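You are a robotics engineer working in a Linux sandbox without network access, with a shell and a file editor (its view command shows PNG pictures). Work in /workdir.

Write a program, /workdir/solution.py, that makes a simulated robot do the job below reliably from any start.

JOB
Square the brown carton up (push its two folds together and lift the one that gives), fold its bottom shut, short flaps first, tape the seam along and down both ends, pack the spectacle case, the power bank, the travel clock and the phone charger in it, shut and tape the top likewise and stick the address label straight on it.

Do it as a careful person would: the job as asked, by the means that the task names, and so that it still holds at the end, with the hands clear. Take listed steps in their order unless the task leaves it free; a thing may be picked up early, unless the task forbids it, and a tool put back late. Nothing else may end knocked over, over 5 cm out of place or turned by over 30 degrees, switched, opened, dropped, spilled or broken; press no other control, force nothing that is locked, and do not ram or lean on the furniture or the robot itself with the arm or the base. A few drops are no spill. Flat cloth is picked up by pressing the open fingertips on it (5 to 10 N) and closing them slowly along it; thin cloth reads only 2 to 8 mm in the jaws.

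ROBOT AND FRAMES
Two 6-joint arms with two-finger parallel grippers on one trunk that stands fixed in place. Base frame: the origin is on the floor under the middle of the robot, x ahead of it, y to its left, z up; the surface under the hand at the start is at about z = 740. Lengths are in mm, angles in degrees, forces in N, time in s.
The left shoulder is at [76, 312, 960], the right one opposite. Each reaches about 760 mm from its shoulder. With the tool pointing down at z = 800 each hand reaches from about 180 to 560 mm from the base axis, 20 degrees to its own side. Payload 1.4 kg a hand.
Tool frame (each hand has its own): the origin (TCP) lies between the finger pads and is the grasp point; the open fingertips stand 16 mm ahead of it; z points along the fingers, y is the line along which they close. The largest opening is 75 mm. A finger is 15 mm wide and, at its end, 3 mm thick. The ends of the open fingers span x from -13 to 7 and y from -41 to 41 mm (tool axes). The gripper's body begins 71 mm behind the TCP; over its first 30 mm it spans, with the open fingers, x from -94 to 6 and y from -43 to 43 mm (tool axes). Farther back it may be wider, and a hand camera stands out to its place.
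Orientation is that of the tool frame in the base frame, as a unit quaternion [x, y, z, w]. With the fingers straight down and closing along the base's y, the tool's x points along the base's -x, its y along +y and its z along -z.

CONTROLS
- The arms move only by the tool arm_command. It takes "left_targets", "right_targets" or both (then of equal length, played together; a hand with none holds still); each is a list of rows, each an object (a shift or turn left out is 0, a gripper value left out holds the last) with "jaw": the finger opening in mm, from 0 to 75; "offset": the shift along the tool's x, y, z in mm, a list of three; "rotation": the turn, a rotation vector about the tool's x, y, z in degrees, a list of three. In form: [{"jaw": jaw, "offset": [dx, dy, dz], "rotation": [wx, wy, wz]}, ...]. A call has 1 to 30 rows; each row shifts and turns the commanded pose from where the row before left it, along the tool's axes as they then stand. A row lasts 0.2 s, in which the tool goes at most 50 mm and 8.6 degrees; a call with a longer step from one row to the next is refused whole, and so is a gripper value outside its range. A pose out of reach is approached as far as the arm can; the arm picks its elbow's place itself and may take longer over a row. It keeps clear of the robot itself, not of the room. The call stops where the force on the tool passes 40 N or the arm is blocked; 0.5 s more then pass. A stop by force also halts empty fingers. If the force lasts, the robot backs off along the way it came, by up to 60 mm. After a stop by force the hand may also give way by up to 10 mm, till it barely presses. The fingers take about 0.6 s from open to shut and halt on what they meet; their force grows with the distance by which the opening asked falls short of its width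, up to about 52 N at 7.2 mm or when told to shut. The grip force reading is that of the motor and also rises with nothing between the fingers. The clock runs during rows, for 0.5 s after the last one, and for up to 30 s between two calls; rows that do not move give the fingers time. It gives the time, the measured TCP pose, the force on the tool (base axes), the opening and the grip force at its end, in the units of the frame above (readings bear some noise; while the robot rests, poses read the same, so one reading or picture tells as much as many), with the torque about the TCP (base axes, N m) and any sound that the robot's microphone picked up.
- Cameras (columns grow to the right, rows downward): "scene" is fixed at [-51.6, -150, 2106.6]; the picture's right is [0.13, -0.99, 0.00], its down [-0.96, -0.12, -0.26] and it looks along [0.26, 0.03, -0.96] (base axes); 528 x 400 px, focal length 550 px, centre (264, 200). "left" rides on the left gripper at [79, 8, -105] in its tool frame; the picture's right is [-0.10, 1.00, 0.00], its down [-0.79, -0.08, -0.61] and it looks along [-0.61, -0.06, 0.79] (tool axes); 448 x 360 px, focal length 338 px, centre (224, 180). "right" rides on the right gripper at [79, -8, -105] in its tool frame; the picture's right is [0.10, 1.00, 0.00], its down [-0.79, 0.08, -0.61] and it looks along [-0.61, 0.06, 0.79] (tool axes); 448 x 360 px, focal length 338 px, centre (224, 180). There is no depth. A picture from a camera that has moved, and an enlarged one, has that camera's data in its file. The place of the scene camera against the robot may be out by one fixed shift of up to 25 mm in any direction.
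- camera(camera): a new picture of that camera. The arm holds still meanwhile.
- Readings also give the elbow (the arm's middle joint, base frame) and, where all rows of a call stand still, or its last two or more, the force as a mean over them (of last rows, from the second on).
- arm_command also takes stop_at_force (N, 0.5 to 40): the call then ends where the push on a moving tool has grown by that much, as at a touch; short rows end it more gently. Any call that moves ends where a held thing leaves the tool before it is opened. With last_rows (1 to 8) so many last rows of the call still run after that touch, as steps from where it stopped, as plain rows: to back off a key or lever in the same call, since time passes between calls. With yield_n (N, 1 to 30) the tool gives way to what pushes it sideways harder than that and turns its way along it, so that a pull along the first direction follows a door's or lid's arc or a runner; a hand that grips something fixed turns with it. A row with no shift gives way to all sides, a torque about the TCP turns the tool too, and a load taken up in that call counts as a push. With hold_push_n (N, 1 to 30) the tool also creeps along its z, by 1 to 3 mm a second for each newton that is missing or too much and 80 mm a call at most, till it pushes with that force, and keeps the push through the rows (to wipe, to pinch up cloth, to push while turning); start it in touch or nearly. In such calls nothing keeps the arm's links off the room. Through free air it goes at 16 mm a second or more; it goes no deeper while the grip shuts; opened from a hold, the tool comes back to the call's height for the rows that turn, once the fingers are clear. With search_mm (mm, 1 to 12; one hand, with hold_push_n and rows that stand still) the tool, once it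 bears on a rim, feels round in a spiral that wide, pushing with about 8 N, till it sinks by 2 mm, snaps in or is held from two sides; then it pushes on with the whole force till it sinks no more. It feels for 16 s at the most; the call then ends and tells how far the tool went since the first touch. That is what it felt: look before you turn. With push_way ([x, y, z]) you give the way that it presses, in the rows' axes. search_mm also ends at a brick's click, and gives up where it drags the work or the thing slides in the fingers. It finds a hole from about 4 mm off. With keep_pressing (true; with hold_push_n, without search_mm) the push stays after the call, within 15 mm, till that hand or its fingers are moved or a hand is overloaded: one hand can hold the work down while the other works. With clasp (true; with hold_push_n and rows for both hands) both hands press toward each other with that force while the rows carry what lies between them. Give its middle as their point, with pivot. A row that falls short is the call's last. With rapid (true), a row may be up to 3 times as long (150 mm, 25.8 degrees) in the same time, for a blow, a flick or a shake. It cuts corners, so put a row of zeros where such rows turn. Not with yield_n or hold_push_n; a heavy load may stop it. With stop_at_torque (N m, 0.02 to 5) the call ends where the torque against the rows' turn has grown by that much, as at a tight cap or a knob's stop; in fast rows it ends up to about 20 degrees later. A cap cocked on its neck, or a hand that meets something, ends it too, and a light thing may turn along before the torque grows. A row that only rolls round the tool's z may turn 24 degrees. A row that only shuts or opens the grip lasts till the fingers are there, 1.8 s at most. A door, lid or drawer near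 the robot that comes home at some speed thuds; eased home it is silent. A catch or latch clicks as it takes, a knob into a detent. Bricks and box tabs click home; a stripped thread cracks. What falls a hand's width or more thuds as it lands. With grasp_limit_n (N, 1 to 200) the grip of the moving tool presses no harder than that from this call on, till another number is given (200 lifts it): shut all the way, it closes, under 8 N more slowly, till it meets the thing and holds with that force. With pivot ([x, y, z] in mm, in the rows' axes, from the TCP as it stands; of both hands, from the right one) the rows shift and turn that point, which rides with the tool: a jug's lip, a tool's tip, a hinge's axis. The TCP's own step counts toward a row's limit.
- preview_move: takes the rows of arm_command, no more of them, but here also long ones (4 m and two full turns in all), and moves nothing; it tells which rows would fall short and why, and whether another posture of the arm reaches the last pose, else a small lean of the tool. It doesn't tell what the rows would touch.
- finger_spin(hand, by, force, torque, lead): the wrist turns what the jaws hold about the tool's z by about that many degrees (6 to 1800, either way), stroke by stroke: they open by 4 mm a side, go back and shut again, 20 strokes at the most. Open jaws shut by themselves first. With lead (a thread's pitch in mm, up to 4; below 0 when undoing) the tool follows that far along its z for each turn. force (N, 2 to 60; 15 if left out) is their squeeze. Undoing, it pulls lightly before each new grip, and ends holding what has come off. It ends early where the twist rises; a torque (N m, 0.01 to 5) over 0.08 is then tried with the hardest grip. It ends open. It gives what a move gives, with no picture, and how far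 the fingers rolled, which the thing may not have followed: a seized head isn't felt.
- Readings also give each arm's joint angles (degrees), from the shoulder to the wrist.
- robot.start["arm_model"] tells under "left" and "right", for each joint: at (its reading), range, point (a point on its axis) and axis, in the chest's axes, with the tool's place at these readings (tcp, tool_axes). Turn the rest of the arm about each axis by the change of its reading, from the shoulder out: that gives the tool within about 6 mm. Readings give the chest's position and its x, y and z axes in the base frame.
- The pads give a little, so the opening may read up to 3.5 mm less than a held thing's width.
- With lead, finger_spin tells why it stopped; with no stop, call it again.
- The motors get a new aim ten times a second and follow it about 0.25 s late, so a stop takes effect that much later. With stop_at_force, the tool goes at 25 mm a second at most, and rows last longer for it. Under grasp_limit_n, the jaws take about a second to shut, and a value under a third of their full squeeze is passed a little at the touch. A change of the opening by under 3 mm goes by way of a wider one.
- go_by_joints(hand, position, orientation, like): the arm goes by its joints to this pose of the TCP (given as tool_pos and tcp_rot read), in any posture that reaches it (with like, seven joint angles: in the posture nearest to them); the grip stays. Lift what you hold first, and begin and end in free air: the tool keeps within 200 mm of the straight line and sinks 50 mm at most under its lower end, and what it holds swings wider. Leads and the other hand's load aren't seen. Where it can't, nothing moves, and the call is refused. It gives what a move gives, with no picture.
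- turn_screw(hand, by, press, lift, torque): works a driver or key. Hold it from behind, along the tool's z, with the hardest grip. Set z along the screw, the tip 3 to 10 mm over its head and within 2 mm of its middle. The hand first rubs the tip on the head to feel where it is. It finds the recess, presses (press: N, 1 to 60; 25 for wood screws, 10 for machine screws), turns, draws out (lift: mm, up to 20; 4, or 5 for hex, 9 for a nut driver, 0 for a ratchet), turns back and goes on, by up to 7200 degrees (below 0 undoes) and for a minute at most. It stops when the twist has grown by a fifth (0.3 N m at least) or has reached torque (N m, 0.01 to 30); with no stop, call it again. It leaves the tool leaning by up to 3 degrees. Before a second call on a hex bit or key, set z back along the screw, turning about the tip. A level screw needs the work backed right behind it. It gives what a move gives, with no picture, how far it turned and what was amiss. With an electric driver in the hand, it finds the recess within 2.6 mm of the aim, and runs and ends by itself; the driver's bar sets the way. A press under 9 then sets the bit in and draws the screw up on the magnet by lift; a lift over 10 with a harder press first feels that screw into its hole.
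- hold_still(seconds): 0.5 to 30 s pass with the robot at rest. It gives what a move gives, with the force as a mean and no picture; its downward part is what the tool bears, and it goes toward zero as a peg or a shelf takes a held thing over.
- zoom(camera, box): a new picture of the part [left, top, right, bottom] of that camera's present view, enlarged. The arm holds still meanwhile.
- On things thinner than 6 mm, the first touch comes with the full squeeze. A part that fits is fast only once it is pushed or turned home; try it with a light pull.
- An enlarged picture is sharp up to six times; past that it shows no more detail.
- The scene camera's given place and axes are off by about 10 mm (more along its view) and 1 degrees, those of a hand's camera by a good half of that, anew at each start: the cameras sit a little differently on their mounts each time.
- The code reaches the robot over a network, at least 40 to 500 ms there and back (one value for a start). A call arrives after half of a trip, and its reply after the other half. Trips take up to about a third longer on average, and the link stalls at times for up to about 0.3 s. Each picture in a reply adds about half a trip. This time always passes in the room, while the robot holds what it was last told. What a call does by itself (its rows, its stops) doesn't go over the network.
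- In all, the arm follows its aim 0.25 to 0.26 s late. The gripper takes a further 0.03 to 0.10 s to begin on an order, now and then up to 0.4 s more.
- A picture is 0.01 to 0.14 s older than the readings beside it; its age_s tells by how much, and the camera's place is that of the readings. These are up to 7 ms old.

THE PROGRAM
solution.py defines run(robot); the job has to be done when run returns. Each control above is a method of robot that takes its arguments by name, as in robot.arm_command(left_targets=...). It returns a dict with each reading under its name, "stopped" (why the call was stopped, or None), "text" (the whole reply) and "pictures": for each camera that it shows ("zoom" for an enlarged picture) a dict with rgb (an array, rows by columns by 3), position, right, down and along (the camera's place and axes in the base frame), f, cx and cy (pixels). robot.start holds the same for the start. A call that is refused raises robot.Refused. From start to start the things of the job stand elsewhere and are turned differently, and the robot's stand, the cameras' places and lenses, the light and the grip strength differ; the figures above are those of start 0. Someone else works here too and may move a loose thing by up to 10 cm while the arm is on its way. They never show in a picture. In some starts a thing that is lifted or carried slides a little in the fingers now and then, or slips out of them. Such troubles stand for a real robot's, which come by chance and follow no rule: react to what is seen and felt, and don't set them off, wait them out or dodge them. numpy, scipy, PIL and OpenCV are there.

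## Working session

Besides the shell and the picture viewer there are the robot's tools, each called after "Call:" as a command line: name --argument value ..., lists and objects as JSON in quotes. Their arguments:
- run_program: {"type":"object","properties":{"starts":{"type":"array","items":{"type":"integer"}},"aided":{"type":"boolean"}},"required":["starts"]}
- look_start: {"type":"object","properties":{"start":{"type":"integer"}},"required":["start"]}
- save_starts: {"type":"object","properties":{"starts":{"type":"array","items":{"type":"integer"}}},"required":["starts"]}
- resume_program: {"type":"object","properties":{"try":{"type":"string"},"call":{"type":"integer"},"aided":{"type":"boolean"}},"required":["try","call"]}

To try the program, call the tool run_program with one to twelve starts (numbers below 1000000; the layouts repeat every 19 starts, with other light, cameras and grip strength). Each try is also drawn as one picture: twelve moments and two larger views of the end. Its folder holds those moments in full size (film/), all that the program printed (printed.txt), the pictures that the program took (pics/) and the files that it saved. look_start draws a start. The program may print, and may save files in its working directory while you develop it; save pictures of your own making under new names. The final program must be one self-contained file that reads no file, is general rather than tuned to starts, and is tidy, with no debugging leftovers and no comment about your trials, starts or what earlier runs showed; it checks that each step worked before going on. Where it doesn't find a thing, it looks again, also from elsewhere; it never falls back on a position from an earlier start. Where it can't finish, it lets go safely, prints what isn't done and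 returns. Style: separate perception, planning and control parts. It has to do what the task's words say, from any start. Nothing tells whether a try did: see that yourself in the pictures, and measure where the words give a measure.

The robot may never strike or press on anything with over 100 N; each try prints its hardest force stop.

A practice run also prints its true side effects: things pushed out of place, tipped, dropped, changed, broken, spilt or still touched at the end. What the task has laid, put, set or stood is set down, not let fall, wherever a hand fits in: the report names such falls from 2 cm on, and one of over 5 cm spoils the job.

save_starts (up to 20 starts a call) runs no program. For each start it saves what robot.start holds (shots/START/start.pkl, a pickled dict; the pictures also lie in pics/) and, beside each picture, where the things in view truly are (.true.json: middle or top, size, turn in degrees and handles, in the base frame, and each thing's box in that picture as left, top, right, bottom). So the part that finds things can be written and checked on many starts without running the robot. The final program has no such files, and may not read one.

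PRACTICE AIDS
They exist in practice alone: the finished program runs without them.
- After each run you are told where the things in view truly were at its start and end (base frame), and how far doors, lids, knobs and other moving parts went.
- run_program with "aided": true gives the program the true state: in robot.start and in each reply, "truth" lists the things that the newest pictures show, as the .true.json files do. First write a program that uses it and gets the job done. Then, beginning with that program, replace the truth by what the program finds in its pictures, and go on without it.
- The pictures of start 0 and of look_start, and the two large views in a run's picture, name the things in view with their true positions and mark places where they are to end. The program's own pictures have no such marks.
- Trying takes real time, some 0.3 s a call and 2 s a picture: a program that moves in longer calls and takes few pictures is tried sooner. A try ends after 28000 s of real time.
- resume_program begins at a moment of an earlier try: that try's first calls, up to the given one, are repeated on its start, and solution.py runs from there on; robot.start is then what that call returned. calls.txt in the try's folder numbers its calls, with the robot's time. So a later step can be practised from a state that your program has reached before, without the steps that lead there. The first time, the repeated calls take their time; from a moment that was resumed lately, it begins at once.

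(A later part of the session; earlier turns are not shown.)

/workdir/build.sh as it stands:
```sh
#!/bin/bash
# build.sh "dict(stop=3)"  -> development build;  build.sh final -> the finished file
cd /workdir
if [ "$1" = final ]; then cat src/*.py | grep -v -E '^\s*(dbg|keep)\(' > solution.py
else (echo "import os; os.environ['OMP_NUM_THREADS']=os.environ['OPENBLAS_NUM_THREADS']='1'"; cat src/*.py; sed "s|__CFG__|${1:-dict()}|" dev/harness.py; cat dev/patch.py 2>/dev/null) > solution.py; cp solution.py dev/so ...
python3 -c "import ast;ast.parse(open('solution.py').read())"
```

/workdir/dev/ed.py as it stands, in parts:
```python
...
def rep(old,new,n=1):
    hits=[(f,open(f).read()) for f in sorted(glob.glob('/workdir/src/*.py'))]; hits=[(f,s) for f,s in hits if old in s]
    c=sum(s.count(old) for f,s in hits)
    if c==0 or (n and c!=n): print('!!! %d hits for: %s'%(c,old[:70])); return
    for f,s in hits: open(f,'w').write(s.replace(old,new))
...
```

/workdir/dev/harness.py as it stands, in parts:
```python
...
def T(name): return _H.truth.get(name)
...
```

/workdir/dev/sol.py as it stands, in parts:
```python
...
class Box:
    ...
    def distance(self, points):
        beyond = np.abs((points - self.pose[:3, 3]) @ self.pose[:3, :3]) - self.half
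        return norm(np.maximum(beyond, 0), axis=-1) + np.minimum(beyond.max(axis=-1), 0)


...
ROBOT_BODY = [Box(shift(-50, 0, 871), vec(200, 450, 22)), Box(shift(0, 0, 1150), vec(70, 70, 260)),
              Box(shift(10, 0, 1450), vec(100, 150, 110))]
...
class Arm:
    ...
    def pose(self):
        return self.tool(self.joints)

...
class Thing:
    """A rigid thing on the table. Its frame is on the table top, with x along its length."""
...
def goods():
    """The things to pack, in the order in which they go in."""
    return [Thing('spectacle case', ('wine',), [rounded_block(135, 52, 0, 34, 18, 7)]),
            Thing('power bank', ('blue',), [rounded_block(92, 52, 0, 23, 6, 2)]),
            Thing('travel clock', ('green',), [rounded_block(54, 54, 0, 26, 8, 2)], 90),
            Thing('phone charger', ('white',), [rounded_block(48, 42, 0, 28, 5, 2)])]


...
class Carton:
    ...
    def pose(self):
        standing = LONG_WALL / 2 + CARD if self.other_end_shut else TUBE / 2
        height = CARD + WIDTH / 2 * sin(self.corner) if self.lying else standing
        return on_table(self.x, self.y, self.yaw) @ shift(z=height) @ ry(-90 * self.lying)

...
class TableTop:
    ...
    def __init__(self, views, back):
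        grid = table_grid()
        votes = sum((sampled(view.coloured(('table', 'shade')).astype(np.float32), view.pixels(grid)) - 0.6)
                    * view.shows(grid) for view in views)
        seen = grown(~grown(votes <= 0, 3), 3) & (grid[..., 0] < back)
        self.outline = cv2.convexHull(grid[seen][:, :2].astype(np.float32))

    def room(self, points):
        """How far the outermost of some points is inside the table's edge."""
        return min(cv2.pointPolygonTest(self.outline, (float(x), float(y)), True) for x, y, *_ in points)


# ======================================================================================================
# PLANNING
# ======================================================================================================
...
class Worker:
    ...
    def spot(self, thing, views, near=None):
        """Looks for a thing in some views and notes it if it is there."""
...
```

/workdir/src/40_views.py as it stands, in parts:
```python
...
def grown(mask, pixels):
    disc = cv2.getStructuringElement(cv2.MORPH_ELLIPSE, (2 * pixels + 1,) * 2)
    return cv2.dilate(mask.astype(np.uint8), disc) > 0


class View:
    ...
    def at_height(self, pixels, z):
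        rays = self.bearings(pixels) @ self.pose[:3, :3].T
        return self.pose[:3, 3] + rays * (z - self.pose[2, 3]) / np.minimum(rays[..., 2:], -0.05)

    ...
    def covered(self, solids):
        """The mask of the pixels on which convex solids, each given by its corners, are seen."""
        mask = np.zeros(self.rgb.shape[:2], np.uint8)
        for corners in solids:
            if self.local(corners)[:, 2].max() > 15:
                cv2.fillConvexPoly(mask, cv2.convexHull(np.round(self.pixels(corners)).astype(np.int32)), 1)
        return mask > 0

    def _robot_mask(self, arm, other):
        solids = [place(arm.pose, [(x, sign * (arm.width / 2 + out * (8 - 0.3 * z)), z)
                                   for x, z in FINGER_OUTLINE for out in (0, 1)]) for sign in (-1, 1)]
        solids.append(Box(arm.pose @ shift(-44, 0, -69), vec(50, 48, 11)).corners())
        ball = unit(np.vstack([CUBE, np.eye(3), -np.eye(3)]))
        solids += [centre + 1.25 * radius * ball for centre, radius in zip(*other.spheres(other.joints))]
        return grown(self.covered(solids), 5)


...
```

```bash
cd /workdir && cat src/50_planning.py src/55_movements.py src/60_control.py
```

```text
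# ======================================================================================================
# PLANNING
# ======================================================================================================

def sphere_gaps(centres, radii, other_centres, other_radii):
    """The smallest gap between two sets of spheres, for each posture."""
    squares = ((centres ** 2).sum(axis=-1)[..., :, None] + (other_centres ** 2).sum(axis=-1)[..., None, :]
               - 2 * centres @ np.swapaxes(other_centres, -1, -2))
    return (np.sqrt(np.maximum(squares, 0)) - radii[:, None] - other_radii).min(axis=(-1, -2))


class Planner:
    """Knows what stands in the room, rates postures and finds ways between them."""

    FINGERTIPS = 4      # the first spheres of a hand

    def __init__(self, arms, rng):
        self.arms, self.rng = arms, rng
        self.obstacles = {'robot': ROBOT_BODY, 'table': [Box(shift(600, 0, TABLE - 100), vec(600, 1500, 100))],
                          'unseen sides': [Box(shift(0, y, 1000), vec(1500, 200, 900)) for y in (760, -1050)]}

    def other(self, arm):
        return self.arms[arm is self.arms[0]]

    def room_gap(self, arm, joints, jaw=None, ignore=(), touching=()):
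        """Gap to the obstacles and to the arm itself. The fingertips and the load may meet those `touching`."""
        centres, radii = arm.spheres(joints, jaw)
        upper = len(radii) - len(UPPER_ARM_SPHERES)
        hand = upper - len(FOREARM_SPHERES) - len(WRIST_SPHERES)
        gap = sphere_gaps(centres[..., :hand, :], radii[:hand], centres[..., upper:, :], radii[upper:]) - 10
        moving = np.arange(len(radii) - 1)
        passive = np.r_[self.FINGERTIPS:hand - len(arm.load.spheres), hand:len(radii) - 1]
        for name, boxes in self.obstacles.items():
            if name not in ignore:
                which = passive if name in touching else moving
                for box in boxes:
                    gap = np.minimum(gap, (box.distance(centres[..., which, :]) - radii[which]).min(axis=-1))
        return gap

    def arm_gap(self, arm, joints, jaw=None, other_joints=None, other_jaw=None):
        other = self.other(arm)
        theirs = other.spheres(other.joints if other_joints is None else other_joints, other_jaw)
        return sphere_gaps(*arm.spheres(joints, jaw), *theirs) - 15

    def gap(self, arm, joints, jaw=None, ignore=()):
        return np.minimum(self.room_gap(arm, joints, jaw, ignore), self.arm_gap(arm, joints, jaw))

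    def strain(self, paths, ignore=(), touching=(), alone=False):
        """A cost for following aims, given for one arm or for both: 0 with room to spare all round."""
        cost, joints, jaws = 0.0, {}, {}
        for arm, aims in paths.items():
            joints[arm] = arm.solve(np.array([aim.pose for aim in aims]))
            jaws[arm] = max(arm.width if aim.jaw is None else aim.jaw for aim in aims)
            lean = arm.effort_for(joints[arm], [aim.force for aim in aims], aims[0].at) / STIFFNESS
            margin = min(arm.margin(joints[arm]).min(), arm.margin(joints[arm] + lean).min() + 2)
            gap = self.room_gap(arm, joints[arm], jaws[arm], ignore, touching).min()
            cost += max(8 - margin, 0) ** 2 / 8 + 10 * max(2 - margin, 0) + max(12 - gap, 0) ** 2 / 12
        if not alone:
            arm = next(iter(paths))
            other = self.other(arm)
            gap = self.arm_gap(arm, joints[arm], jaws[arm], joints.get(other), jaws.get(other)).min()
            cost += max(12 - gap, 0) ** 2 / 12
        return cost

    def best(self, paths_for, settings, penalty=None, **allowances):
        """Chooses the settings of a movement, each given as name: (usual value, spread), for the least strain."""
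        usual, spread = np.array(list(settings.values()), float).T

        def cost(values):
            chosen, away = dict(zip(settings, values)), ((values - usual) / spread) ** 2
            return ((away + away ** 2).sum() + (penalty(**chosen) if penalty else 0)
                    + self.strain(paths_for(**chosen), **allowances))

        values, least = descend(cost, usual, spread, 35 * len(usual), self.rng, enough=0.3)
        return dict(zip(settings, values)), least

    def look_postures(self, arm, targets, eye, spread, border=None):
        """Free postures whose hand camera is near an eye point and looks at some points, with a cost for each.

        With a border (a value of y) the arm keeps to its side of that instead of minding the other arm.
        """
        eyes = eye + spread * self.rng.normal(size=(1500, 3))
        towards = targets.mean(axis=0) - eyes
        cameras = facing(eyes, towards, self.rng.normal(size=eyes.shape)) @ rx(self.rng.uniform(-17, -6, len(eyes)))
        joints = arm.solve(cameras @ inv(arm.camera))
        good = np.flatnonzero((arm.margin(joints) > 5) & (norm(towards, axis=1) > 200))[:150]
        centres, radii = arm.spheres(joints[good], OPEN)
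        aside = (self.arm_gap(arm, joints[good], OPEN) if border is None
                 else (arm.side * (centres[..., 1] - border) - radii).min(axis=-1))
        good = good[(aside > 20) & (self.room_gap(arm, joints[good], OPEN) > 28)]
        local = (targets - eyes[good, None]) @ cameras[good, :3, :3]
        out, down = np.abs(local[..., 0] / local[..., 2]), local[..., 1] / local[..., 2]
        past_fingers = (down < np.maximum(out - 0.5, -0.2)) | (out < 0.2) & (down < 0.33)
        unseen = 1 - (past_fingers & (out < 0.62) & (down > -0.5)).mean(axis=1)
        return joints[good], norm(eyes[good] - eye, axis=1) + 0.4 * norm(joints[good] - arm.joints, axis=1) + 200 * unseen

    def look_posture(self, arm, targets, eye, border=None):
        for spread in (35, 70, 120, 200):
            joints, costs = self.look_postures(arm, np.atleast_2d(targets), eye, spread, border)
            if len(joints) >= 10:
                return joints[costs.argmin()]
        raise Setback(f'the {arm.name} camera has no place to look from')

    def varied_look_postures(self, arm, target, count):
        """Postures that look at a target and differ as much as can be, in a short round trip."""
        pool = np.vstack([self.look_postures(arm, target + 40 * self.rng.normal(size=(1, 3)),
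                                             vec(300, 200 * arm.side, 1050), 130, -40)[0] for _ in range(8)])
        chosen = [arm.joints]
        for _ in range(count):
            chosen.append(pool[cdist(pool, chosen).min(axis=1).argmax()])
        tour = [chosen.pop(0)]
        while chosen:
            tour.append(chosen.pop(cdist(tour[-1:], chosen).argmin()))
        return tour[1:]

    def free_together(self, goals, jaw):
        """Whether both arms can go straight to their goals at the same time."""
        shares = np.linspace(0, 1, 40)[:, None]
        (arm, own), (other, theirs) = [(arm, arm.joints + shares * (goal - arm.joints)) for arm, goal in goals.items()]
        gaps = (self.room_gap(arm, own, jaw), self.room_gap(other, theirs, jaw), self.arm_gap(arm, own, jaw, theirs, jaw))
        return all(gap.min() > min(20, gap[0] - 1, gap[-1] - 1) for gap in gaps)

    def route(self, arm, goal, jaw=None, ignore=()):
        """Postures to pass on the way to a goal, by a road map whose links are tested as they are needed."""
        ends = np.array([arm.joints, goal])
        end_gaps = self.gap(arm, ends, jaw, ignore)
        if end_gaps[1] < -12 or arm.margin(goal) < -1:
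            raise Setback(f'the {arm.name} arm cannot take the pose that is needed')

        def free(joints, wanted):
            needed = np.minimum(wanted, (end_gaps - 2 + wanted / 60 * cdist(joints, ends)).min(axis=1))
            return self.gap(arm, joints, jaw, ignore) > needed

        for count, spread, wanted in ((0, 0, 22), (60, 20, 22), (120, 35, 15), (200, 25, 8), (250, 50, 4)):
            shares = np.clip(self.rng.uniform(-0.3, 1.3, (count, 1)), 0, 1)
            scatter = spread * self.rng.random((count, 1)) * self.rng.normal(size=(count, 6))
            nodes = ends[0] + shares * (ends[1] - ends[0]) + scatter
            nodes = np.vstack([ends, nodes[(arm.margin(nodes) > 3) & free(nodes, wanted)] if count else nodes])
            lengths = cdist(nodes, nodes) ** 1.1 + 15
            tested = set()
            for _ in range(1 + 2 * count):
                _, before = dijkstra(lengths, indices=1, return_predecessors=True)
                if before[0] < 0:
                    break
                way = [0]
                while way[-1] != 1:
                    way.append(before[way[-1]])
                for a, b in zip(way, way[1:]):
                    steps = int(norm(nodes[a] - nodes[b]) / 3) + 2
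                    if (a, b) not in tested and not free(np.linspace(nodes[a], nodes[b], steps), wanted).all():
                        lengths[a, b] = lengths[b, a] = 0
                        break
                    tested.add((a, b))
                else:
                    return list(nodes[way[1:]])
        raise Setback(f'the {arm.name} arm finds no free way')


UP = vec(0, 0, 1)


def tip_aim(frame, point, attitude, jaw=None, force=(0, 0, 0)):
    """An aim with the fingertips at a point. The point, the attitude and the force are given in a frame."""
    return Aim(frame @ shift(*point) @ attitude @ shift(*-TIP), jaw, along(frame, *force))


def shortfall(value, wanted):
    """A cost for a clearance in mm that is less than wanted."""
    return max(wanted - value, 0) ** 2 / 12


def item_grip(item, quarters, tilt=0.0, roll=0.0, offset=0.0):
    """The tool's pose in an item's frame for a grip across it, with the fingertips just clear of the table."""
    return rz(90 * quarters) @ shift(offset, 0, 19.5 + item.size[2] / 10 + 0.45 * abs(roll)) @ rx(roll) @ ry(tilt) @ DOWN


def item_load(item, grip):
    radius = item.size[2] / 2
    x, y = item.size[:2] / 2 - radius
    centres = [(along_x, along_y, radius) for along_x in np.linspace(-x, x, int(x / 15) + 2) for along_y in (-y, y)]
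    return Load(np.column_stack([place(inv(grip), centres), np.full(len(centres), radius)]), 1.0)


class Squaring:
    """The left fingertips stop the flat carton's left fold while the right ones lift the other and carry it over."""

    FOLD = (LENGTH + WIDTH) / 2

    def __init__(self, carton, x, left_tilt, left_late_tilt, left_lean, right_tilt, right_lean):
        self.frame = on_table(carton.x, carton.y, carton.yaw) @ shift(x)
        self.left_tilts, self.left_lean = (left_tilt, left_late_tilt), left_lean
        self.right_attitude = rx(right_tilt) @ ry(right_lean) @ DOWN
        self.left_fold = self.FOLD

    def left(self, out=0.0, up=0.0, force=(0, 0, 0), angle=0.0):
        late = np.interp(angle, (35, 60), (0, 1))
        attitude = rx(-np.interp(late, (0, 1), self.left_tilts)) @ ry(self.left_lean) @ DOWN
        return tip_aim(self.frame, (0, self.left_fold + out, up + 2 * late), attitude, 0, force)

    def right(self, out=0.0, up=0.0, force=(0, 0, 0), angle=0.0):
        point = (0, self.left_fold - LENGTH - WIDTH * cos(angle) - out, WIDTH * sin(angle) + up)
        return tip_aim(self.frame, point, self.right_attitude, 0, force)

    @staticmethod
    def diagonal(angle):
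        """The way from the right fold to the left one."""
        return unit(vec(0, LENGTH + WIDTH * cos(angle), -WIDTH * sin(angle)))


class Tumble:
    """Both hands clasp the carton's end walls, turn it a quarter over, away from the robot, and set it down."""

    JAW, CLASP = 62.0, 6.0

    def __init__(self, before, after, turning_x, first, sweep, left_tilt, right_tilt, rise):
        self.before, self.after, self.turning_x = before, after, turning_x
        self.first, self.sweep, self.rise = first, sweep, rise
        self.tilts = {1: left_tilt, -1: right_tilt}
        self.corners = place(inv(shift(*before.pose[:3, 3]) @ rz(before.yaw)), np.vstack(before.solids()))

    def height(self, angle):
        """The height of the carton's middle when it is turned that far and just touches the table."""
        return -place(ry(angle), self.corners)[:, 2].min()

    def aim(self, side, station, out=0.0, up=0.0, clasp=0.0):
        x, y, yaw, angle, lift = station
        frame = on_table(x, y, yaw) @ shift(z=self.height(angle) + lift + up)
        point = place(ry(angle), (-self.rise, side * (LENGTH / 2 + CARD + 2 + out), 0))
        attitude = ry(self.first + min(angle, self.sweep)) @ rx(-side * self.tilts[side]) @ rz(-90) @ DOWN
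        return tip_aim(frame, point, attitude, self.JAW, (0, -side * clasp, 0.08 * clasp))

    def stations(self):
        """Place, angle turned and height over the table, from the clasp to the setting down."""
        a, b = self.before, self.after
        turning = [(self.turning_x, b.y, b.yaw, angle, 22) for angle in np.linspace(8, self.sweep, 6)]
        return [(a.x, a.y, a.yaw, 0, 0), (a.x, a.y, a.yaw, 0, 28), *turning,
                (b.x, b.y, b.yaw, self.sweep, 16), (b.x, b.y, b.yaw, self.sweep, 0), (b.x, b.y, b.yaw, 90, -3)]

    def approach(self, side):
        return [self.aim(side, self.stations()[0], *away) for away in ((45, 35), (22, 0), (0, 0))]

    def carry(self, side):
        return [self.aim(side, station, clasp=self.CLASP) for station in self.stations()]

    def leave(self, side):
        return [self.aim(side, self.stations()[-1], *away) for away in ((0, 2), (22, 5), (45, 30))]


# ======================================================================================================
# CONTROL
# ======================================================================================================

ROW_TIME, ROW_SHIFT, ROW_TURN, ROWS_PER_CALL = 0.2, 48.0, 8.3, 30
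FAST, BRISK, SLOW, CREEP = 220.0, 100.0, 40.0, 20.0     # mm a second


class Slipped(Setback):
    """A held thing has left the fingers."""


class Hand(Arm):
    """An arm under control. Its joints are soft, so a force is exerted by commanding beyond the true pose."""

    def __init__(self, name, side):
        super().__init__(name, side)
        self.aim = None
        self.goal = np.zeros(6)         # the joint angles of the aim
        self.command = np.zeros(6)      # the joint angles last asked of the motors
        self.lag = np.zeros(6)          # the part of the command that overcomes friction
        self.trim = np.zeros(6)         # the part that takes out a remaining error
        self.jaw = OPEN
        self.in_step = False            # whether the robot's commanded pose is known exactly

    def start_afresh(self):
        self.effort = np.zeros(6)
        self.aim, self.goal, self.command = Aim(self.pose), self.joints, self.read
        self.lag, self.trim = np.zeros(6), np.zeros(6)

    def command_for(self, aim):
        """Takes up the next aim and returns the joint angles to ask for."""
        goal = self.solve(aim.pose)
        self.lag = np.clip(self.lag + 2 * (goal - self.goal), -FRICTION, FRICTION)
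        self.trim = self.trim * np.exp(-np.abs(goal - self.goal).max() / 15)
        self.aim, self.goal = aim, goal
        self.effort = self.effort_for(goal, aim.force, aim.at)
        self.effort[0] += 0.3 * self.lag[0]     # the first joint bears no weight, so its drag takes up its play
        read = goal - self.offsets - sag(self.side, goal, self.effort)
        return np.clip(read + self.effort / STIFFNESS + self.lag + self.trim, JOINT_RANGE[0] + 1, JOINT_RANGE[1] - 1)

    def correct(self, joints=slice(None)):
        """Changes the trim so that the next command takes out what the joints fall short of their goal."""
        error = np.zeros(6)
        error[joints] = (self.goal - self.joints)[joints]
        wrong = np.abs(error) > 0.12
        lag = np.where(wrong, np.sign(error) * FRICTION, self.lag)
        self.trim = np.clip(self.trim + wrong * error - 0.25 * (lag - self.lag), -3, 3)
        self.lag = lag

    def error(self):
        """From where the working point is meant to be to where it is."""
        return place(self.pose, self.aim.at) - place(self.aim.pose, self.aim.at)

    def felt(self):
        """The force that the working point exerts, from how far the joints lag their command."""
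        bearing = self.effort_for(self.joints, (0, 0, 0), self.aim.at) / STIFFNESS
        lagging = (self.command - self.read - self.lag - bearing) / FRICTION
        model = self.levers(self.joints, self.aim.at) / (STIFFNESS * FRICTION)[:, None]
        return np.linalg.lstsq(model, lagging, rcond=None)[0]

    def here(self):
        """An aim at the pose that the tool has got to, with no force."""
        return Aim(self.pose, at=self.aim.at)


class Driver:
    """Turns aims into the robot's rows and keeps the hands up to date with its replies."""

    def __init__(self, robot):
        self.robot = robot
        self.hands = self.left, self.right = Hand('left', 1), Hand('right', -1)
        self.sounds = []
        self._take(robot.start)
        for hand in self.hands:
            hand.start_afresh()
            picture = robot.start['pictures'][hand.name]
            hand.camera = inv(link_frames(hand.side, hand.read)[-1]) @ facing(
                picture['position'], picture['along'], picture['right'])

    def _take(self, reply):
        for hand in self.hands:
            hand.read = np.delete(np.array(reply[f'{hand.name}_joint angles'], float), 2)
            hand.width = reply[f'{hand.name}_width']
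        for line in reply['text'].splitlines():
            if line.startswith('heard:'):
                self.sounds += line[len('heard:'):].replace(',', ' ').split()

    def view(self, hand):
        picture = self.robot.camera(camera=hand.name)['pictures'][hand.name]
        return View(picture, hand, self.hands[hand is self.left])

    def wait(self, seconds):
        self._take(self.robot.hold_still(seconds=seconds))

    def get_in_step(self, hand):
        """Makes the robot's commanded pose known again, with the hand in free air."""
        pose = link_frames(hand.side, hand.command)[-1]
        try:
            reply = self.robot.go_by_joints(hand=hand.name, position=pose[:3, 3].tolist(),
                                            orientation=Rotation.from_matrix(pose[:3, :3]).as_quat().tolist(),
                                            like=np.insert(hand.command, 2, 0).tolist())
        except self.robot.Refused:
            return
        self._take(reply)
        hand.in_step = not reply['stopped']

    def _rows(self, tracks):
        """For each row of the call, each hand's command and the row that leads to it."""
        commands = {hand: hand.command for hand in tracks}
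        for aims in zip(*tracks.values()):
            ends = {hand: hand.command_for(aim) for hand, aim in zip(tracks, aims)}
            for count in range(1, 100):
                ways = {hand: np.linspace(commands[hand], ends[hand], count + 1) for hand in tracks}
                poses = {hand: link_frames(hand.side, ways[hand])[-1] for hand in tracks}
                steps = {hand: inv(poses[hand][:-1]) @ poses[hand][1:] for hand in tracks}
                if all(norm(step[:3, 3]) < ROW_SHIFT and norm(spin_of(step)) < ROW_TURN
                       for own in steps.values() for step in own):
                    break
            for number in range(count):
                rows = {}
                for hand, aim in zip(tracks, aims):
                    step = steps[hand][number]
                    row = {'offset': step[:3, 3].tolist(), 'rotation': spin_of(step).tolist()}
                    if aim.jaw is not None and aim.jaw != hand.jaw:
                        row['jaw'] = hand.jaw = float(aim.jaw)
                    rows[hand] = ways[hand][number + 1], row
                yield rows
            commands = ends

    def play(self, tracks, rest=0):
        """Runs lists of aims, one aim a row, for one hand or both."""
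        rows = list(self._rows({hand: aims + aims[-1:] * rest for hand, aims in tracks.items()}))
        for first in range(0, len(rows), ROWS_PER_CALL):
            batch = rows[first:first + ROWS_PER_CALL]
            reply = self.robot.arm_command(**{f'{hand.name}_targets': [row[hand][1] for row in batch]
                                              for hand in tracks})
            self._take(reply)
            if reply['stopped'] or 'out of reach' in reply['text']:
                for hand in tracks:
                    hand.start_afresh()
                    hand.in_step, hand.jaw = False, None
                raise Setback(reply['stopped'] or 'an arm fell short of its way')
            for hand in tracks:
                hand.command = batch[-1][hand][0]

    def move(self, paths, speed=SLOW, rest=0):
        """Goes straight from aim to aim. Each hand is given one aim or a list; both go in step."""
        paths = {hand: aims if isinstance(aims, list) else [aims] for hand, aims in paths.items()}
        tracks = {hand: [hand.aim] for hand in paths}
        for aims in zip(*paths.values()):
            legs = [(tracks[hand][-1], aim) for hand, aim in zip(paths, aims)]
            length = max(max(norm(place(a.pose, b.at) - place(b.pose, b.at)), 2.5 * apart(a.pose, b.pose)[1],
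                             3 * norm(vec(*a.force) - b.force)) for a, b in legs)
            count = int(length / (speed * ROW_TIME)) + 1
            for hand, (a, b) in zip(paths, legs):
                tracks[hand] += [a.towards(b, (number + 1) / count) for number in range(count)]
        self.play({hand: track[1:] for hand, track in tracks.items()}, rest)

    def swing(self, routes, jaw=None, speed=FAST, rest=0):
        """Goes by the joints through lists of postures."""
        tracks = {hand: [] for hand in routes}
        starts = {hand: hand.goal for hand in routes}
        for goals in zip(*routes.values()):
            length = 0.0
            for hand, goal in zip(routes, goals):
                poses = hand.tool(np.linspace(starts[hand], goal, 9))
                length = max(length, 8 * np.max([apart(a, b) for a, b in zip(poses, poses[1:])] * vec(1, 5.8)))
            count = int(length / (speed * ROW_TIME)) + 1
            for hand, goal in zip(routes, goals):
                tracks[hand] += [Aim(pose, jaw) for pose in hand.tool(np.linspace(starts[hand], goal, count + 1)[1:])]
                starts[hand] = goal
        self.play(tracks, rest)

    def settle(self, *hands, tolerance=1.2):
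        """In free air, corrects the hands till their working points are where they are meant to be."""
        for _ in range(3):
            astray = [hand for hand in hands if norm(hand.error()) > tolerance]
            if not astray:
                return
            for hand in astray:
                hand.correct()
            self.play({hand: [hand.aim] for hand in astray})

    def grip(self, hand, opening):
        """Opens or shuts the fingers and returns the opening that they reach."""
        hand.jaw, hand.aim = float(opening), replace(hand.aim, jaw=None)
        self._take(self.robot.arm_command(**{f'{hand.name}_targets': [{'jaw': hand.jaw}]}))
        return hand.width
```

```bash
cd /workdir && cat src/65_handling.py src/70_job.py; cat dev/ed.py dev/lg.sh dev/vw.py; ls dev
```

```text
class Worker:
    """Joins perception, planning and the driver into the acts that the steps of the job are made of."""

    HOVER = 70.0

    def __init__(self, robot):
        self.rng = np.random.default_rng(0)
        self.driver = Driver(robot)
        self.hands = self.left, self.right = self.driver.hands
        self.planner = Planner(self.hands, self.rng)
        self.table = self.carton = self.leaflet = None
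        self.items, self.gun, self.feeder = goods(), Gun(), feeder()

    def note(self, thing):
        """Tells the planner where a thing or the carton now is."""
        if isinstance(thing, Carton):
            self.carton = thing
        self.planner.obstacles[thing.name] = thing.boxes()

    def both(self, aims_for):
        return {hand: aims_for(hand.side) for hand in self.hands}

    def travel(self, goals, jaw=None, ignore=(), speed=FAST, rest=0):
        """Takes one hand or both through free air to postures or aims."""
        goals = {hand: hand.solve(goal.pose) if isinstance(goal, Aim) else goal for hand, goal in goals.items()}
        widest = max([hand.width for hand in goals] + [jaw or 0])
        for hand in goals:
            if not hand.in_step and self.planner.gap(hand, hand.joints) > 15:
                self.driver.get_in_step(hand)
            if jaw is not None and jaw < widest - 5 and self.planner.room_gap(hand, goals[hand], widest) < 15:
                self.driver.play({one: [replace(one.aim, jaw=jaw)] for one in goals}, rest=1)
                widest = jaw
        if len(goals) == 2 and self.planner.free_together(goals, widest):
            self.driver.swing({hand: [goal] for hand, goal in goals.items()}, jaw, speed, rest)
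            return
        for hand in sorted(goals, key=lambda hand: -self.planner.arm_gap(hand, goals[hand])):
            self.driver.swing({hand: self.planner.route(hand, goals[hand], widest, ignore)}, jaw, speed, rest)

    def stand_aside(self, *hands):
        """Takes hands up and out to their own sides."""
        self.travel({hand: Aim(shift(270, 380 * hand.side, 1020) @ ry(-15) @ DOWN) for hand in hands})

    def look(self, sights):
        """Takes a picture with each hand named, given (points to see, eye point) for it."""
        border = np.mean([eye[1] for _, eye in sights.values()]) if len(sights) == 2 else None
        self.travel({hand: self.planner.look_posture(hand, targets, vec(*eye), border)
                     for hand, (targets, eye) in sights.items()}, OPEN, rest=2)
        return [self.driver.view(hand) for hand in sights]

    def sweep_table(self, scatter=0.0):
        views = []
        for x, *ys in ((300, 260, -150), (580, 230, -100), (580, 0, -330), (520, 100, -560), (330, 40, -500)):
            views += self.look({hand: (vec(x, y, TABLE), vec(140 + 0.35 * x, 0.7 * y + 90 * hand.side, 1140)
                                       + scatter * self.rng.normal(size=3)) for hand, y in zip(self.hands, ys)})
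        return views

    def spot(self, thing, views, near=None):
        """Looks for a thing in some views and notes it if it is there."""
        others = [other for other in (self.feeder, *self.items) if other is not thing and other.pose is not None]
        behind = [self.leaflet.corners()] * ('red' not in thing.colours)
        if 'white' in thing.colours:
            behind += [box.corners() for other in others for box in other.boxes()]
        pose, quality = find_thing(thing, views, behind, lambda spot: self.table.room([spot]) > -90 and (
            near is None or norm(spot - thing.solids()[0].mean(axis=0)[:2]) < near))
        dbg('spot', thing.name, round(quality, 2), vs_truth(thing, pose))
        if quality < 0.45:
            keep('miss', (thing, views, behind))
            return False
        thing.pose = pose
        self.note(thing)
        return True

    def seek(self, things):
        """Looks over the whole table for things, again from elsewhere for those that it misses."""
        for scatter in (0, 40, 70):
            views = self.sweep_table(scatter)
            things = [thing for thing in things if not self.spot(thing, views)]
            if not things:
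                return
        raise Setback('not found: ' + ', '.join(thing.name for thing in things))

    def inspect(self, hand, thing):
        """Has a close look at a thing, and looks round for it if it is no longer there."""
        middle = np.vstack(thing.solids()).mean(axis=0)
        towards = unit(vec(60, 300 * hand.side, middle[2]) - middle)
        for height, scatter in ((290, 0), (400, 0), (380, 70), (380, 70)):
            targets = np.vstack(thing.solids())[::5] + scatter * self.rng.normal(size=3) * (1, 1, 0)
            if self.spot(thing, self.look({hand: (targets, middle + 80 * towards + height * UP)}), near=200):
                return
        self.seek([thing])

    def see_carton(self, expected, loose=(), hands=None):
        """Finds the carton about where it is expected, from further places if it matches badly."""
        self.note(expected)
        frame, views = on_table(expected.x, expected.y, expected.yaw), []
        corners = np.vstack([box.corners() for box in expected.boxes()])
        for scatter in (0, 50, 70):
            sights = {hand: (corners[hand.side * (corners[:, 1] - expected.y) > -150],
                             place(frame, (-170, 220 * hand.side, 390)) + scatter * self.rng.normal(size=3))
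                      for hand in hands or self.hands}
            views += self.look(sights)
            found, quality = find_carton(expected, views, loose)
            dbg('carton', round(quality, 2), carton_vs_truth(found))
            keep('carton', (expected, views, loose, found))
            if quality > 0.7:
                self.note(found)
                return views
        raise Setback('the carton is not as it should be')

    def hover(self, hand, thing, grip):
        """Brings the open hand over its grip on a thing; tells whether a last look finds the thing still there."""
        planned = thing.pose
        self.travel({hand: Aim(planned @ grip).moved(self.HOVER * UP)}, OPEN, rest=2)
        if not self.spot(thing, [self.driver.view(hand)], near=130):
            return False
        turned = heading(inv(planned) @ thing.pose)
        thing.pose = thing.pose @ rz(wrap(turned, thing.symmetry) - turned)
        distance, angle = apart(planned @ grip, thing.pose @ grip)
        return distance < 15 and angle < 12

    def grasp(self, hand, thing, grip, width, jaw=OPEN):
        """From over the grip, goes down and shuts the fingers on a thing."""
        aim = Aim(thing.pose @ grip, jaw, at=(0, 0, 0))
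        self.driver.move({hand: aim.moved(38 * UP)}, BRISK)
        self.driver.settle(hand, tolerance=2)
        self.driver.move({hand: aim})
        landed = hand.error()[2] > 9
        if not landed:
            self.driver.settle(hand, tolerance=2)
        dbg('grasp', hand.error())
        if landed or abs(self.driver.grip(hand, 0) + 1.5 - width) > 4.5:
            self.let_go(hand)
            raise Setback(f'the {thing.name} was not gripped')

    def let_go(self, hand, jaw=OPEN):
        hand.load = Load()
        self.driver.move({hand: hand.here()})
        self.driver.grip(hand, jaw)
        self.driver.move({hand: hand.aim.moved(self.HOVER * UP)}, BRISK)

    def lift(self, hand, thing, load):
        self.planner.obstacles.pop(thing.name, None)
        hand.load = load
        self.driver.move({hand: hand.aim.moved(self.HOVER * UP)}, BRISK)

    def set_down(self, hand, thing, grip, pose):
        """Carries a held thing to a pose on the table and lets go of it there."""
        aim = Aim(pose @ grip, at=(0, 0, 0))
        self.travel({hand: aim.moved(self.HOVER * UP)}, speed=1.5 * BRISK)
        self.driver.move({hand: aim.moved(18 * UP)}, BRISK)
        self.driver.move({hand: aim.moved(-6 * UP)}, 1.5 * CREEP)
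        self.let_go(hand)
        thing.pose = pose
        self.note(thing)

    def crowding(self, thing, pose, zones=(), room=35):
        """A cost for laying a thing at a pose: over the table's edge, in a zone to keep free or close to others."""
        corners = np.vstack([box.corners()[::2] for box in thing.boxes(pose)])
        points = (corners[:, None] + corners).reshape(-1, 3) / 2 + 10 * UP
        others = [box for other in (self.feeder, self.gun, self.carton, *self.items) if other is not thing
                  for box in self.planner.obstacles.get(other.name, ())] + [self.leaflet]
        return (shortfall(self.table.room(corners), 8) + shortfall(min(box.distance(points).min() for box in others), room)
                + sum(shortfall(zone.distance(points).min(), 12) for zone in zones))

    def plan_shift(self, hand, item, spots, penalty):
        """The grip and the pose for moving an item to about one of some spots, and their cost."""
        plans = []
        for quarters, (x, y) in product(range(0, 4, item.symmetry // 90), spots):
            def paths(x, y, yaw, tilt, roll):
                grip = item_grip(item, quarters, tilt, roll)
                return {hand: [Aim(pose @ grip, OPEN).moved(up * UP) for up in (0, self.HOVER)
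                               for pose in (item.pose, on_table(x, y, yaw - 90 * quarters))]}

            if abs(hand.solve(item.pose @ item_grip(item, quarters))[5]) < 120 - 30 * (item.symmetry == 90):
                settings = dict(x=(x, 40), y=(y, 40), yaw=(0, 70), tilt=(0, 15), roll=(0, 5))
                chosen, cost = self.planner.best(
                    paths, settings, lambda x, y, yaw, **_: penalty(on_table(x, y, yaw)),
                    ignore=(item.name,), touching=('table',), alone=True)
                plans.append((item_grip(item, quarters, chosen['tilt'], chosen['roll']),
                              on_table(chosen['x'], chosen['y'], chosen['yaw'] - 90 * quarters), cost))
                dbg('  shift plan', hand.name, item.name, chosen, cost)
        return min(plans, key=lambda plan: plan[2])

    def pick_up(self, hand, item, plan):
        """Lifts an item by the grip that `plan` gives first; plans anew if the item is found to have moved."""
        for _ in range(4):
            grip, *further = plan()
            if self.hover(hand, item, grip):
                self.grasp(hand, item, grip, item.size[1])
                self.lift(hand, item, item_load(item, grip))
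                return (grip, *further)
            self.inspect(hand, item)
        raise Setback(f'the {item.name} does not stay where it is seen')


# ======================================================================================================
# THE JOB
# ======================================================================================================

class Job(Worker):
    """The steps of the job."""

    def __init__(self, robot):
        super().__init__(robot)
        self.station = None         # where the carton stands while it is worked on
        self.gun_home = None

    def calibrate(self):
        """Learns the arms' and the cameras' errors from pictures of the leaflet, and where that stands."""
        obstacles = self.planner.obstacles
        obstacles['unseen things'] = [Box(shift(600, 0, TABLE), vec(600, 1500, 100))]
        obstacles['leaflet'] = [Box(shift(830, -250, TABLE), vec(300, 350, 300))]
        obstacles['unseen back'] = [Box(shift(740, 0, 1000), vec(100, 1500, 900))]
        calibration, views, target = Calibration(self.hands), [], vec(600, -230, TABLE + 130)
        for _ in range(3):
            tours = [self.planner.varied_look_postures(hand, target, 11) for hand in self.hands]
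            for postures in zip(*tours):
                self.travel(dict(zip(self.hands, postures)), OPEN, rest=2)
                views += [self.driver.view(hand) for hand in self.hands]
            matches = matched_features(views)
            miss = calibration.fit(views, matches)
            self.leaflet = find_leaflet(feature_points(views, matches, 0.8), 3, self.rng)
            dbg('cal', len(matches[0]), '%.2f' % miss, self.leaflet.pose[:3, 3], self.leaflet.half, self.leaflet.pose[:3, 2] * 10, T('carton leaflet'))
            if self.leaflet and len(matches[0]) > 1500 and miss < 0.8:
                obstacles['leaflet'] = [self.leaflet]
                obstacles['unseen back'] = [Box(shift(self.leaflet.pose[0, 3] + 210, 0, 1000), vec(100, 1500, 900))]
                keep('cal', views)
                return
            target = self.leaflet.pose[:3, 3] if self.leaflet else target + (0, 200, 0)
        raise Setback('the cameras could not be calibrated')

    def leaflet_foot(self, y):
        """The x at which the leaflet meets the table."""
        normal, middle = self.leaflet.pose[:3, 2], self.leaflet.pose[:3, 3]
        return middle[0] - normal[1:] @ (vec(y, TABLE) - middle[1:]) / normal[0]

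    def survey(self):
        """Finds the table's edges and all the things."""
        views = self.sweep_table()
        for hand in self.hands:
            hand.table_tint = table_tint([view for view in views if view.arm is hand])
        self.table = TableTop(views, self.leaflet.pose[0, 3] + 20)
        keep('survey', (views, self.leaflet))
        dbg('table', self.table.outline.min(0), self.table.outline.max(0))
        missing = [thing for thing in (self.feeder, self.gun, *self.items) if not self.spot(thing, views)]
        if missing:
            self.seek(missing)
        self.gun_home = self.gun.pose
        middle = self.leaflet.pose[1, 3]
        rough, _ = find_carton(Carton(self.leaflet_foot(middle) - 170, middle), views, roam=120)
        self.note(rough)
        right_end = self.table.outline[:, 0, 1].min()
        self.planner.obstacles['unseen things'] = [Box(shift(700, right_end - 215, TABLE), vec(700, 200, 200))]
        y = -140.0
        x = next(x for x in range(405, 600, 5) if self.table.room([(x - WIDTH / 2, y)]) > 22)
        self.station = min(x, self.leaflet_foot(y) - WIDTH / 2 - 25), y
        dbg('station', self.station)

    def make_room(self):
        """Moves aside the items that lie where the hands and the carton will need to be."""
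        fold = on_table(self.carton.x, self.carton.y, self.carton.yaw) @ shift(y=Squaring.FOLD)
        zones = [Box(fold @ shift(30, -100), vec(80, 210, 200)), Box(fold @ shift(0, -100), vec(135, 140, 200)),
                 Box(on_table(*self.station) @ shift(-20, -100), vec(125, 270, 200))]
        for item in sorted(self.items, key=lambda item: -item.pose[1, 3]):
            if min(zone.distance(item.solids()[0]).min() for zone in zones) < 0:
                def penalty(pose):
                    return self.crowding(item, pose, zones)

                def plan():
                    spots = sorted(product(range(240, 560, 30), range(40, 400, 30)), key=lambda spot: min(
                        penalty(on_table(*spot, yaw)) for yaw in (0, 90)) + norm(vec(*spot) - (340, 150)) / 50)
                    return self.plan_shift(self.left, item, spots[:2], penalty)

                self.stand_aside(self.right)
                grip, pose, _ = self.pick_up(self.left, item, plan)
                self.set_down(self.left, item, grip, pose)

    def plan_squaring(self):
        def paths(**settings):
            way = Squaring(self.carton, **settings)
            return {self.left: [way.left(20, 40), way.left(20, 2), way.left(0, 2, (0, -18, -2)), way.left(angle=60),
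                                way.left(angle=95)],
                    self.right: [way.right(20, 40), way.right(20, 2), way.right(0, 8, (0, 18, 0)), way.right(angle=60),
                                 way.right(angle=95)]}

        settings = dict(x=(0, 12), left_tilt=(35, 7), left_late_tilt=(53, 4), left_lean=(-10, 10), right_tilt=(35, 5),
                        right_lean=(-10, 10))
        chosen, cost = self.planner.best(paths, settings, ignore=('carton',), touching=('table',))
        dbg('squaring', chosen, cost)
        return Squaring(self.carton, **chosen)

    def square_up(self):
        """Pushes the folds together, lifts the right one and carries it well past square, as the card springs back."""
        left, right, move = self.left, self.right, self.driver.move
        self.see_carton(self.carton)
        way = self.plan_squaring()

        def tips():
            return place(inv(way.frame), [left.tip, right.tip])

        self.travel({left: way.left(20, 45), right: way.right(20, 45)}, 0)
        move({left: way.left(20, 10), right: way.right(20, 10)}, BRISK)
        move({left: way.left(20, -2, (0, 0, -3)), right: way.right(20, -2, (0, 0, -3))}, CREEP, rest=1)
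        left_level, right_level = tips()[:, 2]
        dbg('levels', tips().ravel())
        move({left: way.left(17, left_level, (0, 0, -1)), right: way.right(17, right_level + 7)}, CREEP)
        self.driver.settle(right, tolerance=0.8)
        move({left: way.left(6, left_level, (0, 0, -1)), right: way.right(8, right_level + 7)}, CREEP)
        self.driver.settle(right, tolerance=0.8)
        move({left: way.left(-3, left_level, (0, -1, -1)), right: way.right(-3, right_level + 7, (0, 1, 0))}, CREEP)
        at_left, at_right = tips()
        dbg('contact', tips().ravel())
        way.left_fold = at_left[1]
        out = at_left[1] - at_right[1] - 2 * way.FOLD

        def both(angle, force):
            push = force * way.diagonal(angle)
            return {left: way.left(0, left_level, -push - 2 * UP, angle),
                    right: way.right(out, right_level + np.interp(angle, (0, 90), (7, -2)), push, angle)}

        for angle, force in ((0, 18), (10, 18), (12, 6), (25, 3), (40, 2), (60, 2), (75, 2), (90, 2)):
            move(both(angle, force), rest=2 * (force > 10))
            dbg(angle, force, tips().ravel(), tr())
            if np.abs(right.error() @ way.frame[:3, :3])[1] > 45:
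                move({hand: hand.here() for hand in self.hands}, BRISK)
                move({hand: hand.aim.moved((0, 20 * hand.side, 50)) for hand in self.hands})
                raise Setback('the fingers slid off the fold')

        def over(angle, force):
            return way.right(out, right_level - 2, force * unit(vec(0, cos(angle), -sin(angle) - 2 * (angle > 136))), angle)

        move({right: over(95, 4)})
        move({left: [left.here(), left.here().moved(along(way.frame, 0, 25, 50))]})
        move({left: left.aim.moved(along(way.frame, -30, 130, 80))}, BRISK)
        move({right: [over(angle, 4 - (angle > 136)) for angle in (105, 115, 125, 135, 141, 146)]})
        dbg('over', tips().ravel(), tr())
        self.driver.wait(6)
        move({right: [over(angle, 0) for angle in (135, 125, 105, 85)]})
        move({right: right.aim.moved(along(way.frame, 0, -50, 40))})
        x, y, _ = place(way.frame, (0, way.left_fold - LENGTH / 2 - 10, 0))
        self.see_carton(replace(self.carton, x=x, y=y, corner=87.0), loose=(10,))
        if self.carton.corner < 78:
            raise Setback('the carton sprang back')

    def tumble(self, **outcome):
        """Turns the carton a quarter over and sets it down at its station."""
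        x, y = self.station
        after = replace(self.carton, x=x, y=y, yaw=0.0, flaps=(0, 0, 0, 0), **outcome)
        turning_x = min(x, self.leaflet_foot(y) - 118)

        def paths(**settings):
            way = Tumble(self.carton, after, turning_x, **settings)
            return self.both(lambda side: way.approach(side)[:1] + way.carry(side)[::2] + way.leave(side)[2:])

        settings = dict(first=(-50, 12), sweep=(90, 12), left_tilt=(55, 8), right_tilt=(55, 6), rise=(0, 8))
        chosen, cost = self.planner.best(paths, settings, ignore=('carton',))
        dbg('tumble', chosen, cost)
        way = Tumble(self.carton, after, turning_x, **chosen)
        self.travel(self.both(lambda side: way.approach(side)[0]), way.JAW)
        self.driver.move(self.both(lambda side: way.approach(side)[1:] + way.carry(side)[:2]))
        span = norm(self.left.tip - self.right.tip)
        dbg('span', span, self.left.error(), self.right.error(), tr())
        self.driver.move(self.both(lambda side: way.carry(side)[2:-2]), 70)
        dbg('turned', norm(self.left.tip - self.right.tip), self.left.error(), self.right.error(), tr())
        self.driver.move(self.both(lambda side: way.carry(side)[-2:]), CREEP)
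        dbg('down', norm(self.left.tip - self.right.tip), self.left.error(), self.right.error(), tr())
        self.driver.move(self.both(way.leave))
        self.see_carton(after, loose=(5,))

    def steps(self):
        return [('calibrate', self.calibrate), ('survey', self.survey), ('make room', self.make_room),
                ('square up', self.square_up), ('stand up', lambda: self.tumble(lying=False))]


def run(robot):
    job = Job(robot)
    for name, step in job.steps():
        step()
import glob,sys
def rep(old,new,n=1):
    hits=[(f,open(f).read()) for f in sorted(glob.glob('/workdir/src/*.py'))]; hits=[(f,s) for f,s in hits if old in s]
    c=sum(s.count(old) for f,s in hits)
    if c==0 or (n and c!=n): print('!!! %d hits for: %s'%(c,old[:70])); return
    for f,s in hits: open(f,'w').write(s.replace(old,new))
def fn(name,new):
    """replace a whole def/class (found by its first words) by new text"""
    import re
    for f in sorted(glob.glob('/workdir/src/*.py')):
        L=open(f).read().split('\n')
        for i,l in enumerate(L):
            if re.match(r'\s*(def|class) '+re.escape(name)+r'\b',l):
                ind=len(l)-len(l.lstrip()); j=i+1
                while j<len(L) and (not L[j].strip() or len(L[j])-len(L[j].lstrip())>ind): j+=1
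                while not L[j-1].strip(): j-=1
                open(f,'w').write('\n'.join(L[:i]+(new.strip('\n').split('\n') if new else [])+L[j+(0 if new else 1+(ind==0)):])); return
    print('!!! no',name)
#!/bin/bash
# lg.sh [run number] [pattern]: debug lines of all starts of a run
cd /workdir; R=${1:-$(ls runs | tail -1 | cut -d_ -f1)}
for d in $(ls -d runs/${R}_start* | sort -t t -k3 -n); do echo "== $d"; grep -E "${2:-!!|^# |Error|Setback}" $d/log.txt | grep -v -E 'STEP|DONE|Traceback' | cut -c1-${3:-200}; done
import sys; sys.path.insert(0,'/workdir/dev')
from sol import *
import sol, glob
from sol import _load as load
def sheet(ims,cols,sc=1,name='a'):
    ims=[cv2.resize(i,None,fx=sc,fy=sc,interpolation=cv2.INTER_AREA) for i in ims]; ims+=[ims[0]*0]*(-len(ims)%cols)
    cv2.imwrite(f'/workdir/v/{name}.png',np.vstack([np.hstack(ims[i:i+cols]) for i in range(0,len(ims),cols)])[...,::-1])
def edge(im,mask,col):
    im=np.ascontiguousarray(im).copy(); cv2.drawContours(im,cv2.findContours(mask.astype(np.uint8),cv2.RETR_LIST,cv2.CHAIN_APPROX_NONE)[0],-1,col,1); return im
__pycache__
cal.py
cal2.py
cal3.py
cal4.py
cal5.py
cal6.py
dry.py
ed.py
geo.py
gun.py
harness.py
k0.py
kin.py
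lab.py
lg.sh
mont.py
pic.py
show.sh
sol.py
t.py
vw.py
```

```bash
cd /workdir; ls runs | tr '\n' ' '; ls shots | tr '\n' ' '
```

```text
002_start1 003_start9 004_start9 005_start9 006_start9 007_start9 008_start2 009_start9 010_start9 011_start9 012_start9 013_start9 014_start9 015_start9 016_start9 017_start9 018_start9 019_start9 020_start9 021_start9 022_start9 023_start9 024_start9 025_start9 026_start9 027_start9 028_start9 029_start9 030_start9 031_start9 032_start9 033_start9 034_start9 035_start9 036_start9 037_start9 038_start9 039_start9 040_start9 041_start9 042_start9 043_start9 044_start12 044_start2 044_start5 044_start9 045_start9 046_start3 046_start9 047_start12 048_start12 049_start12 050_start0 050_start10 050_start18 050_start3 050_start5 050_start9 051_start9 0 1 10 11 12 13 14 15 16 17 18 2 3 4 5 6 7 8 9 
```

View /workdir/start0/pics/000_scene.png

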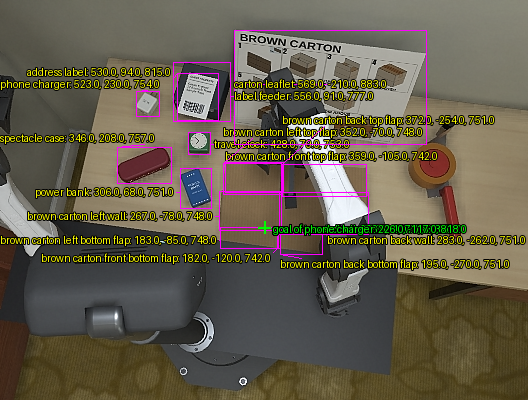

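```bash
cd /workdir && cat > /tmp/e.py <<'EOF'
import sys; sys.path.insert(0,'dev')
from ed import *
rep("""        self.outline = cv2.convexHull(grid[seen][:, :2].astype(np.float32))
""","""        self.outline = cv2.convexHull(grid[seen][:, :2].astype(np.float32))
        self.back = back
""")
rep("""        return min(cv2.pointPolygonTest(self.outline, (float(x), float(y)), True) for x, y, *_ in points)
""","""        return min(cv2.pointPolygonTest(self.outline, (float(x), float(y)), True) for x, y, *_ in points)

    def may_hold(self, spot):
        return self.room([(min(spot[0], self.back - 100), spot[1])]) > -25 and spot[0] < self.back + 150
""")
rep("self.table.room([spot]) > -90 and (","self.table.may_hold(spot) and (")
rep("Thing('phone charger', ('white',),","Thing('phone charger', ('white', 'grey'),")
rep("""        return grown(self.covered(solids), 5)
""","""        deck = ROBOT_BODY[0]
        pixels = np.indices(self.rgb.shape[1::-1]).T[2::4, 2::4]
        on_deck = deck.distance(self.at_height(pixels, deck.pose[2, 3])) < 0
        return grown(self.covered(solids) | on_deck.repeat(4, axis=0).repeat(4, axis=1), 5)
""")
EOF
python3 /tmp/e.py; ./build.sh "dict(stop=5)"
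```

```text
(no output)
```

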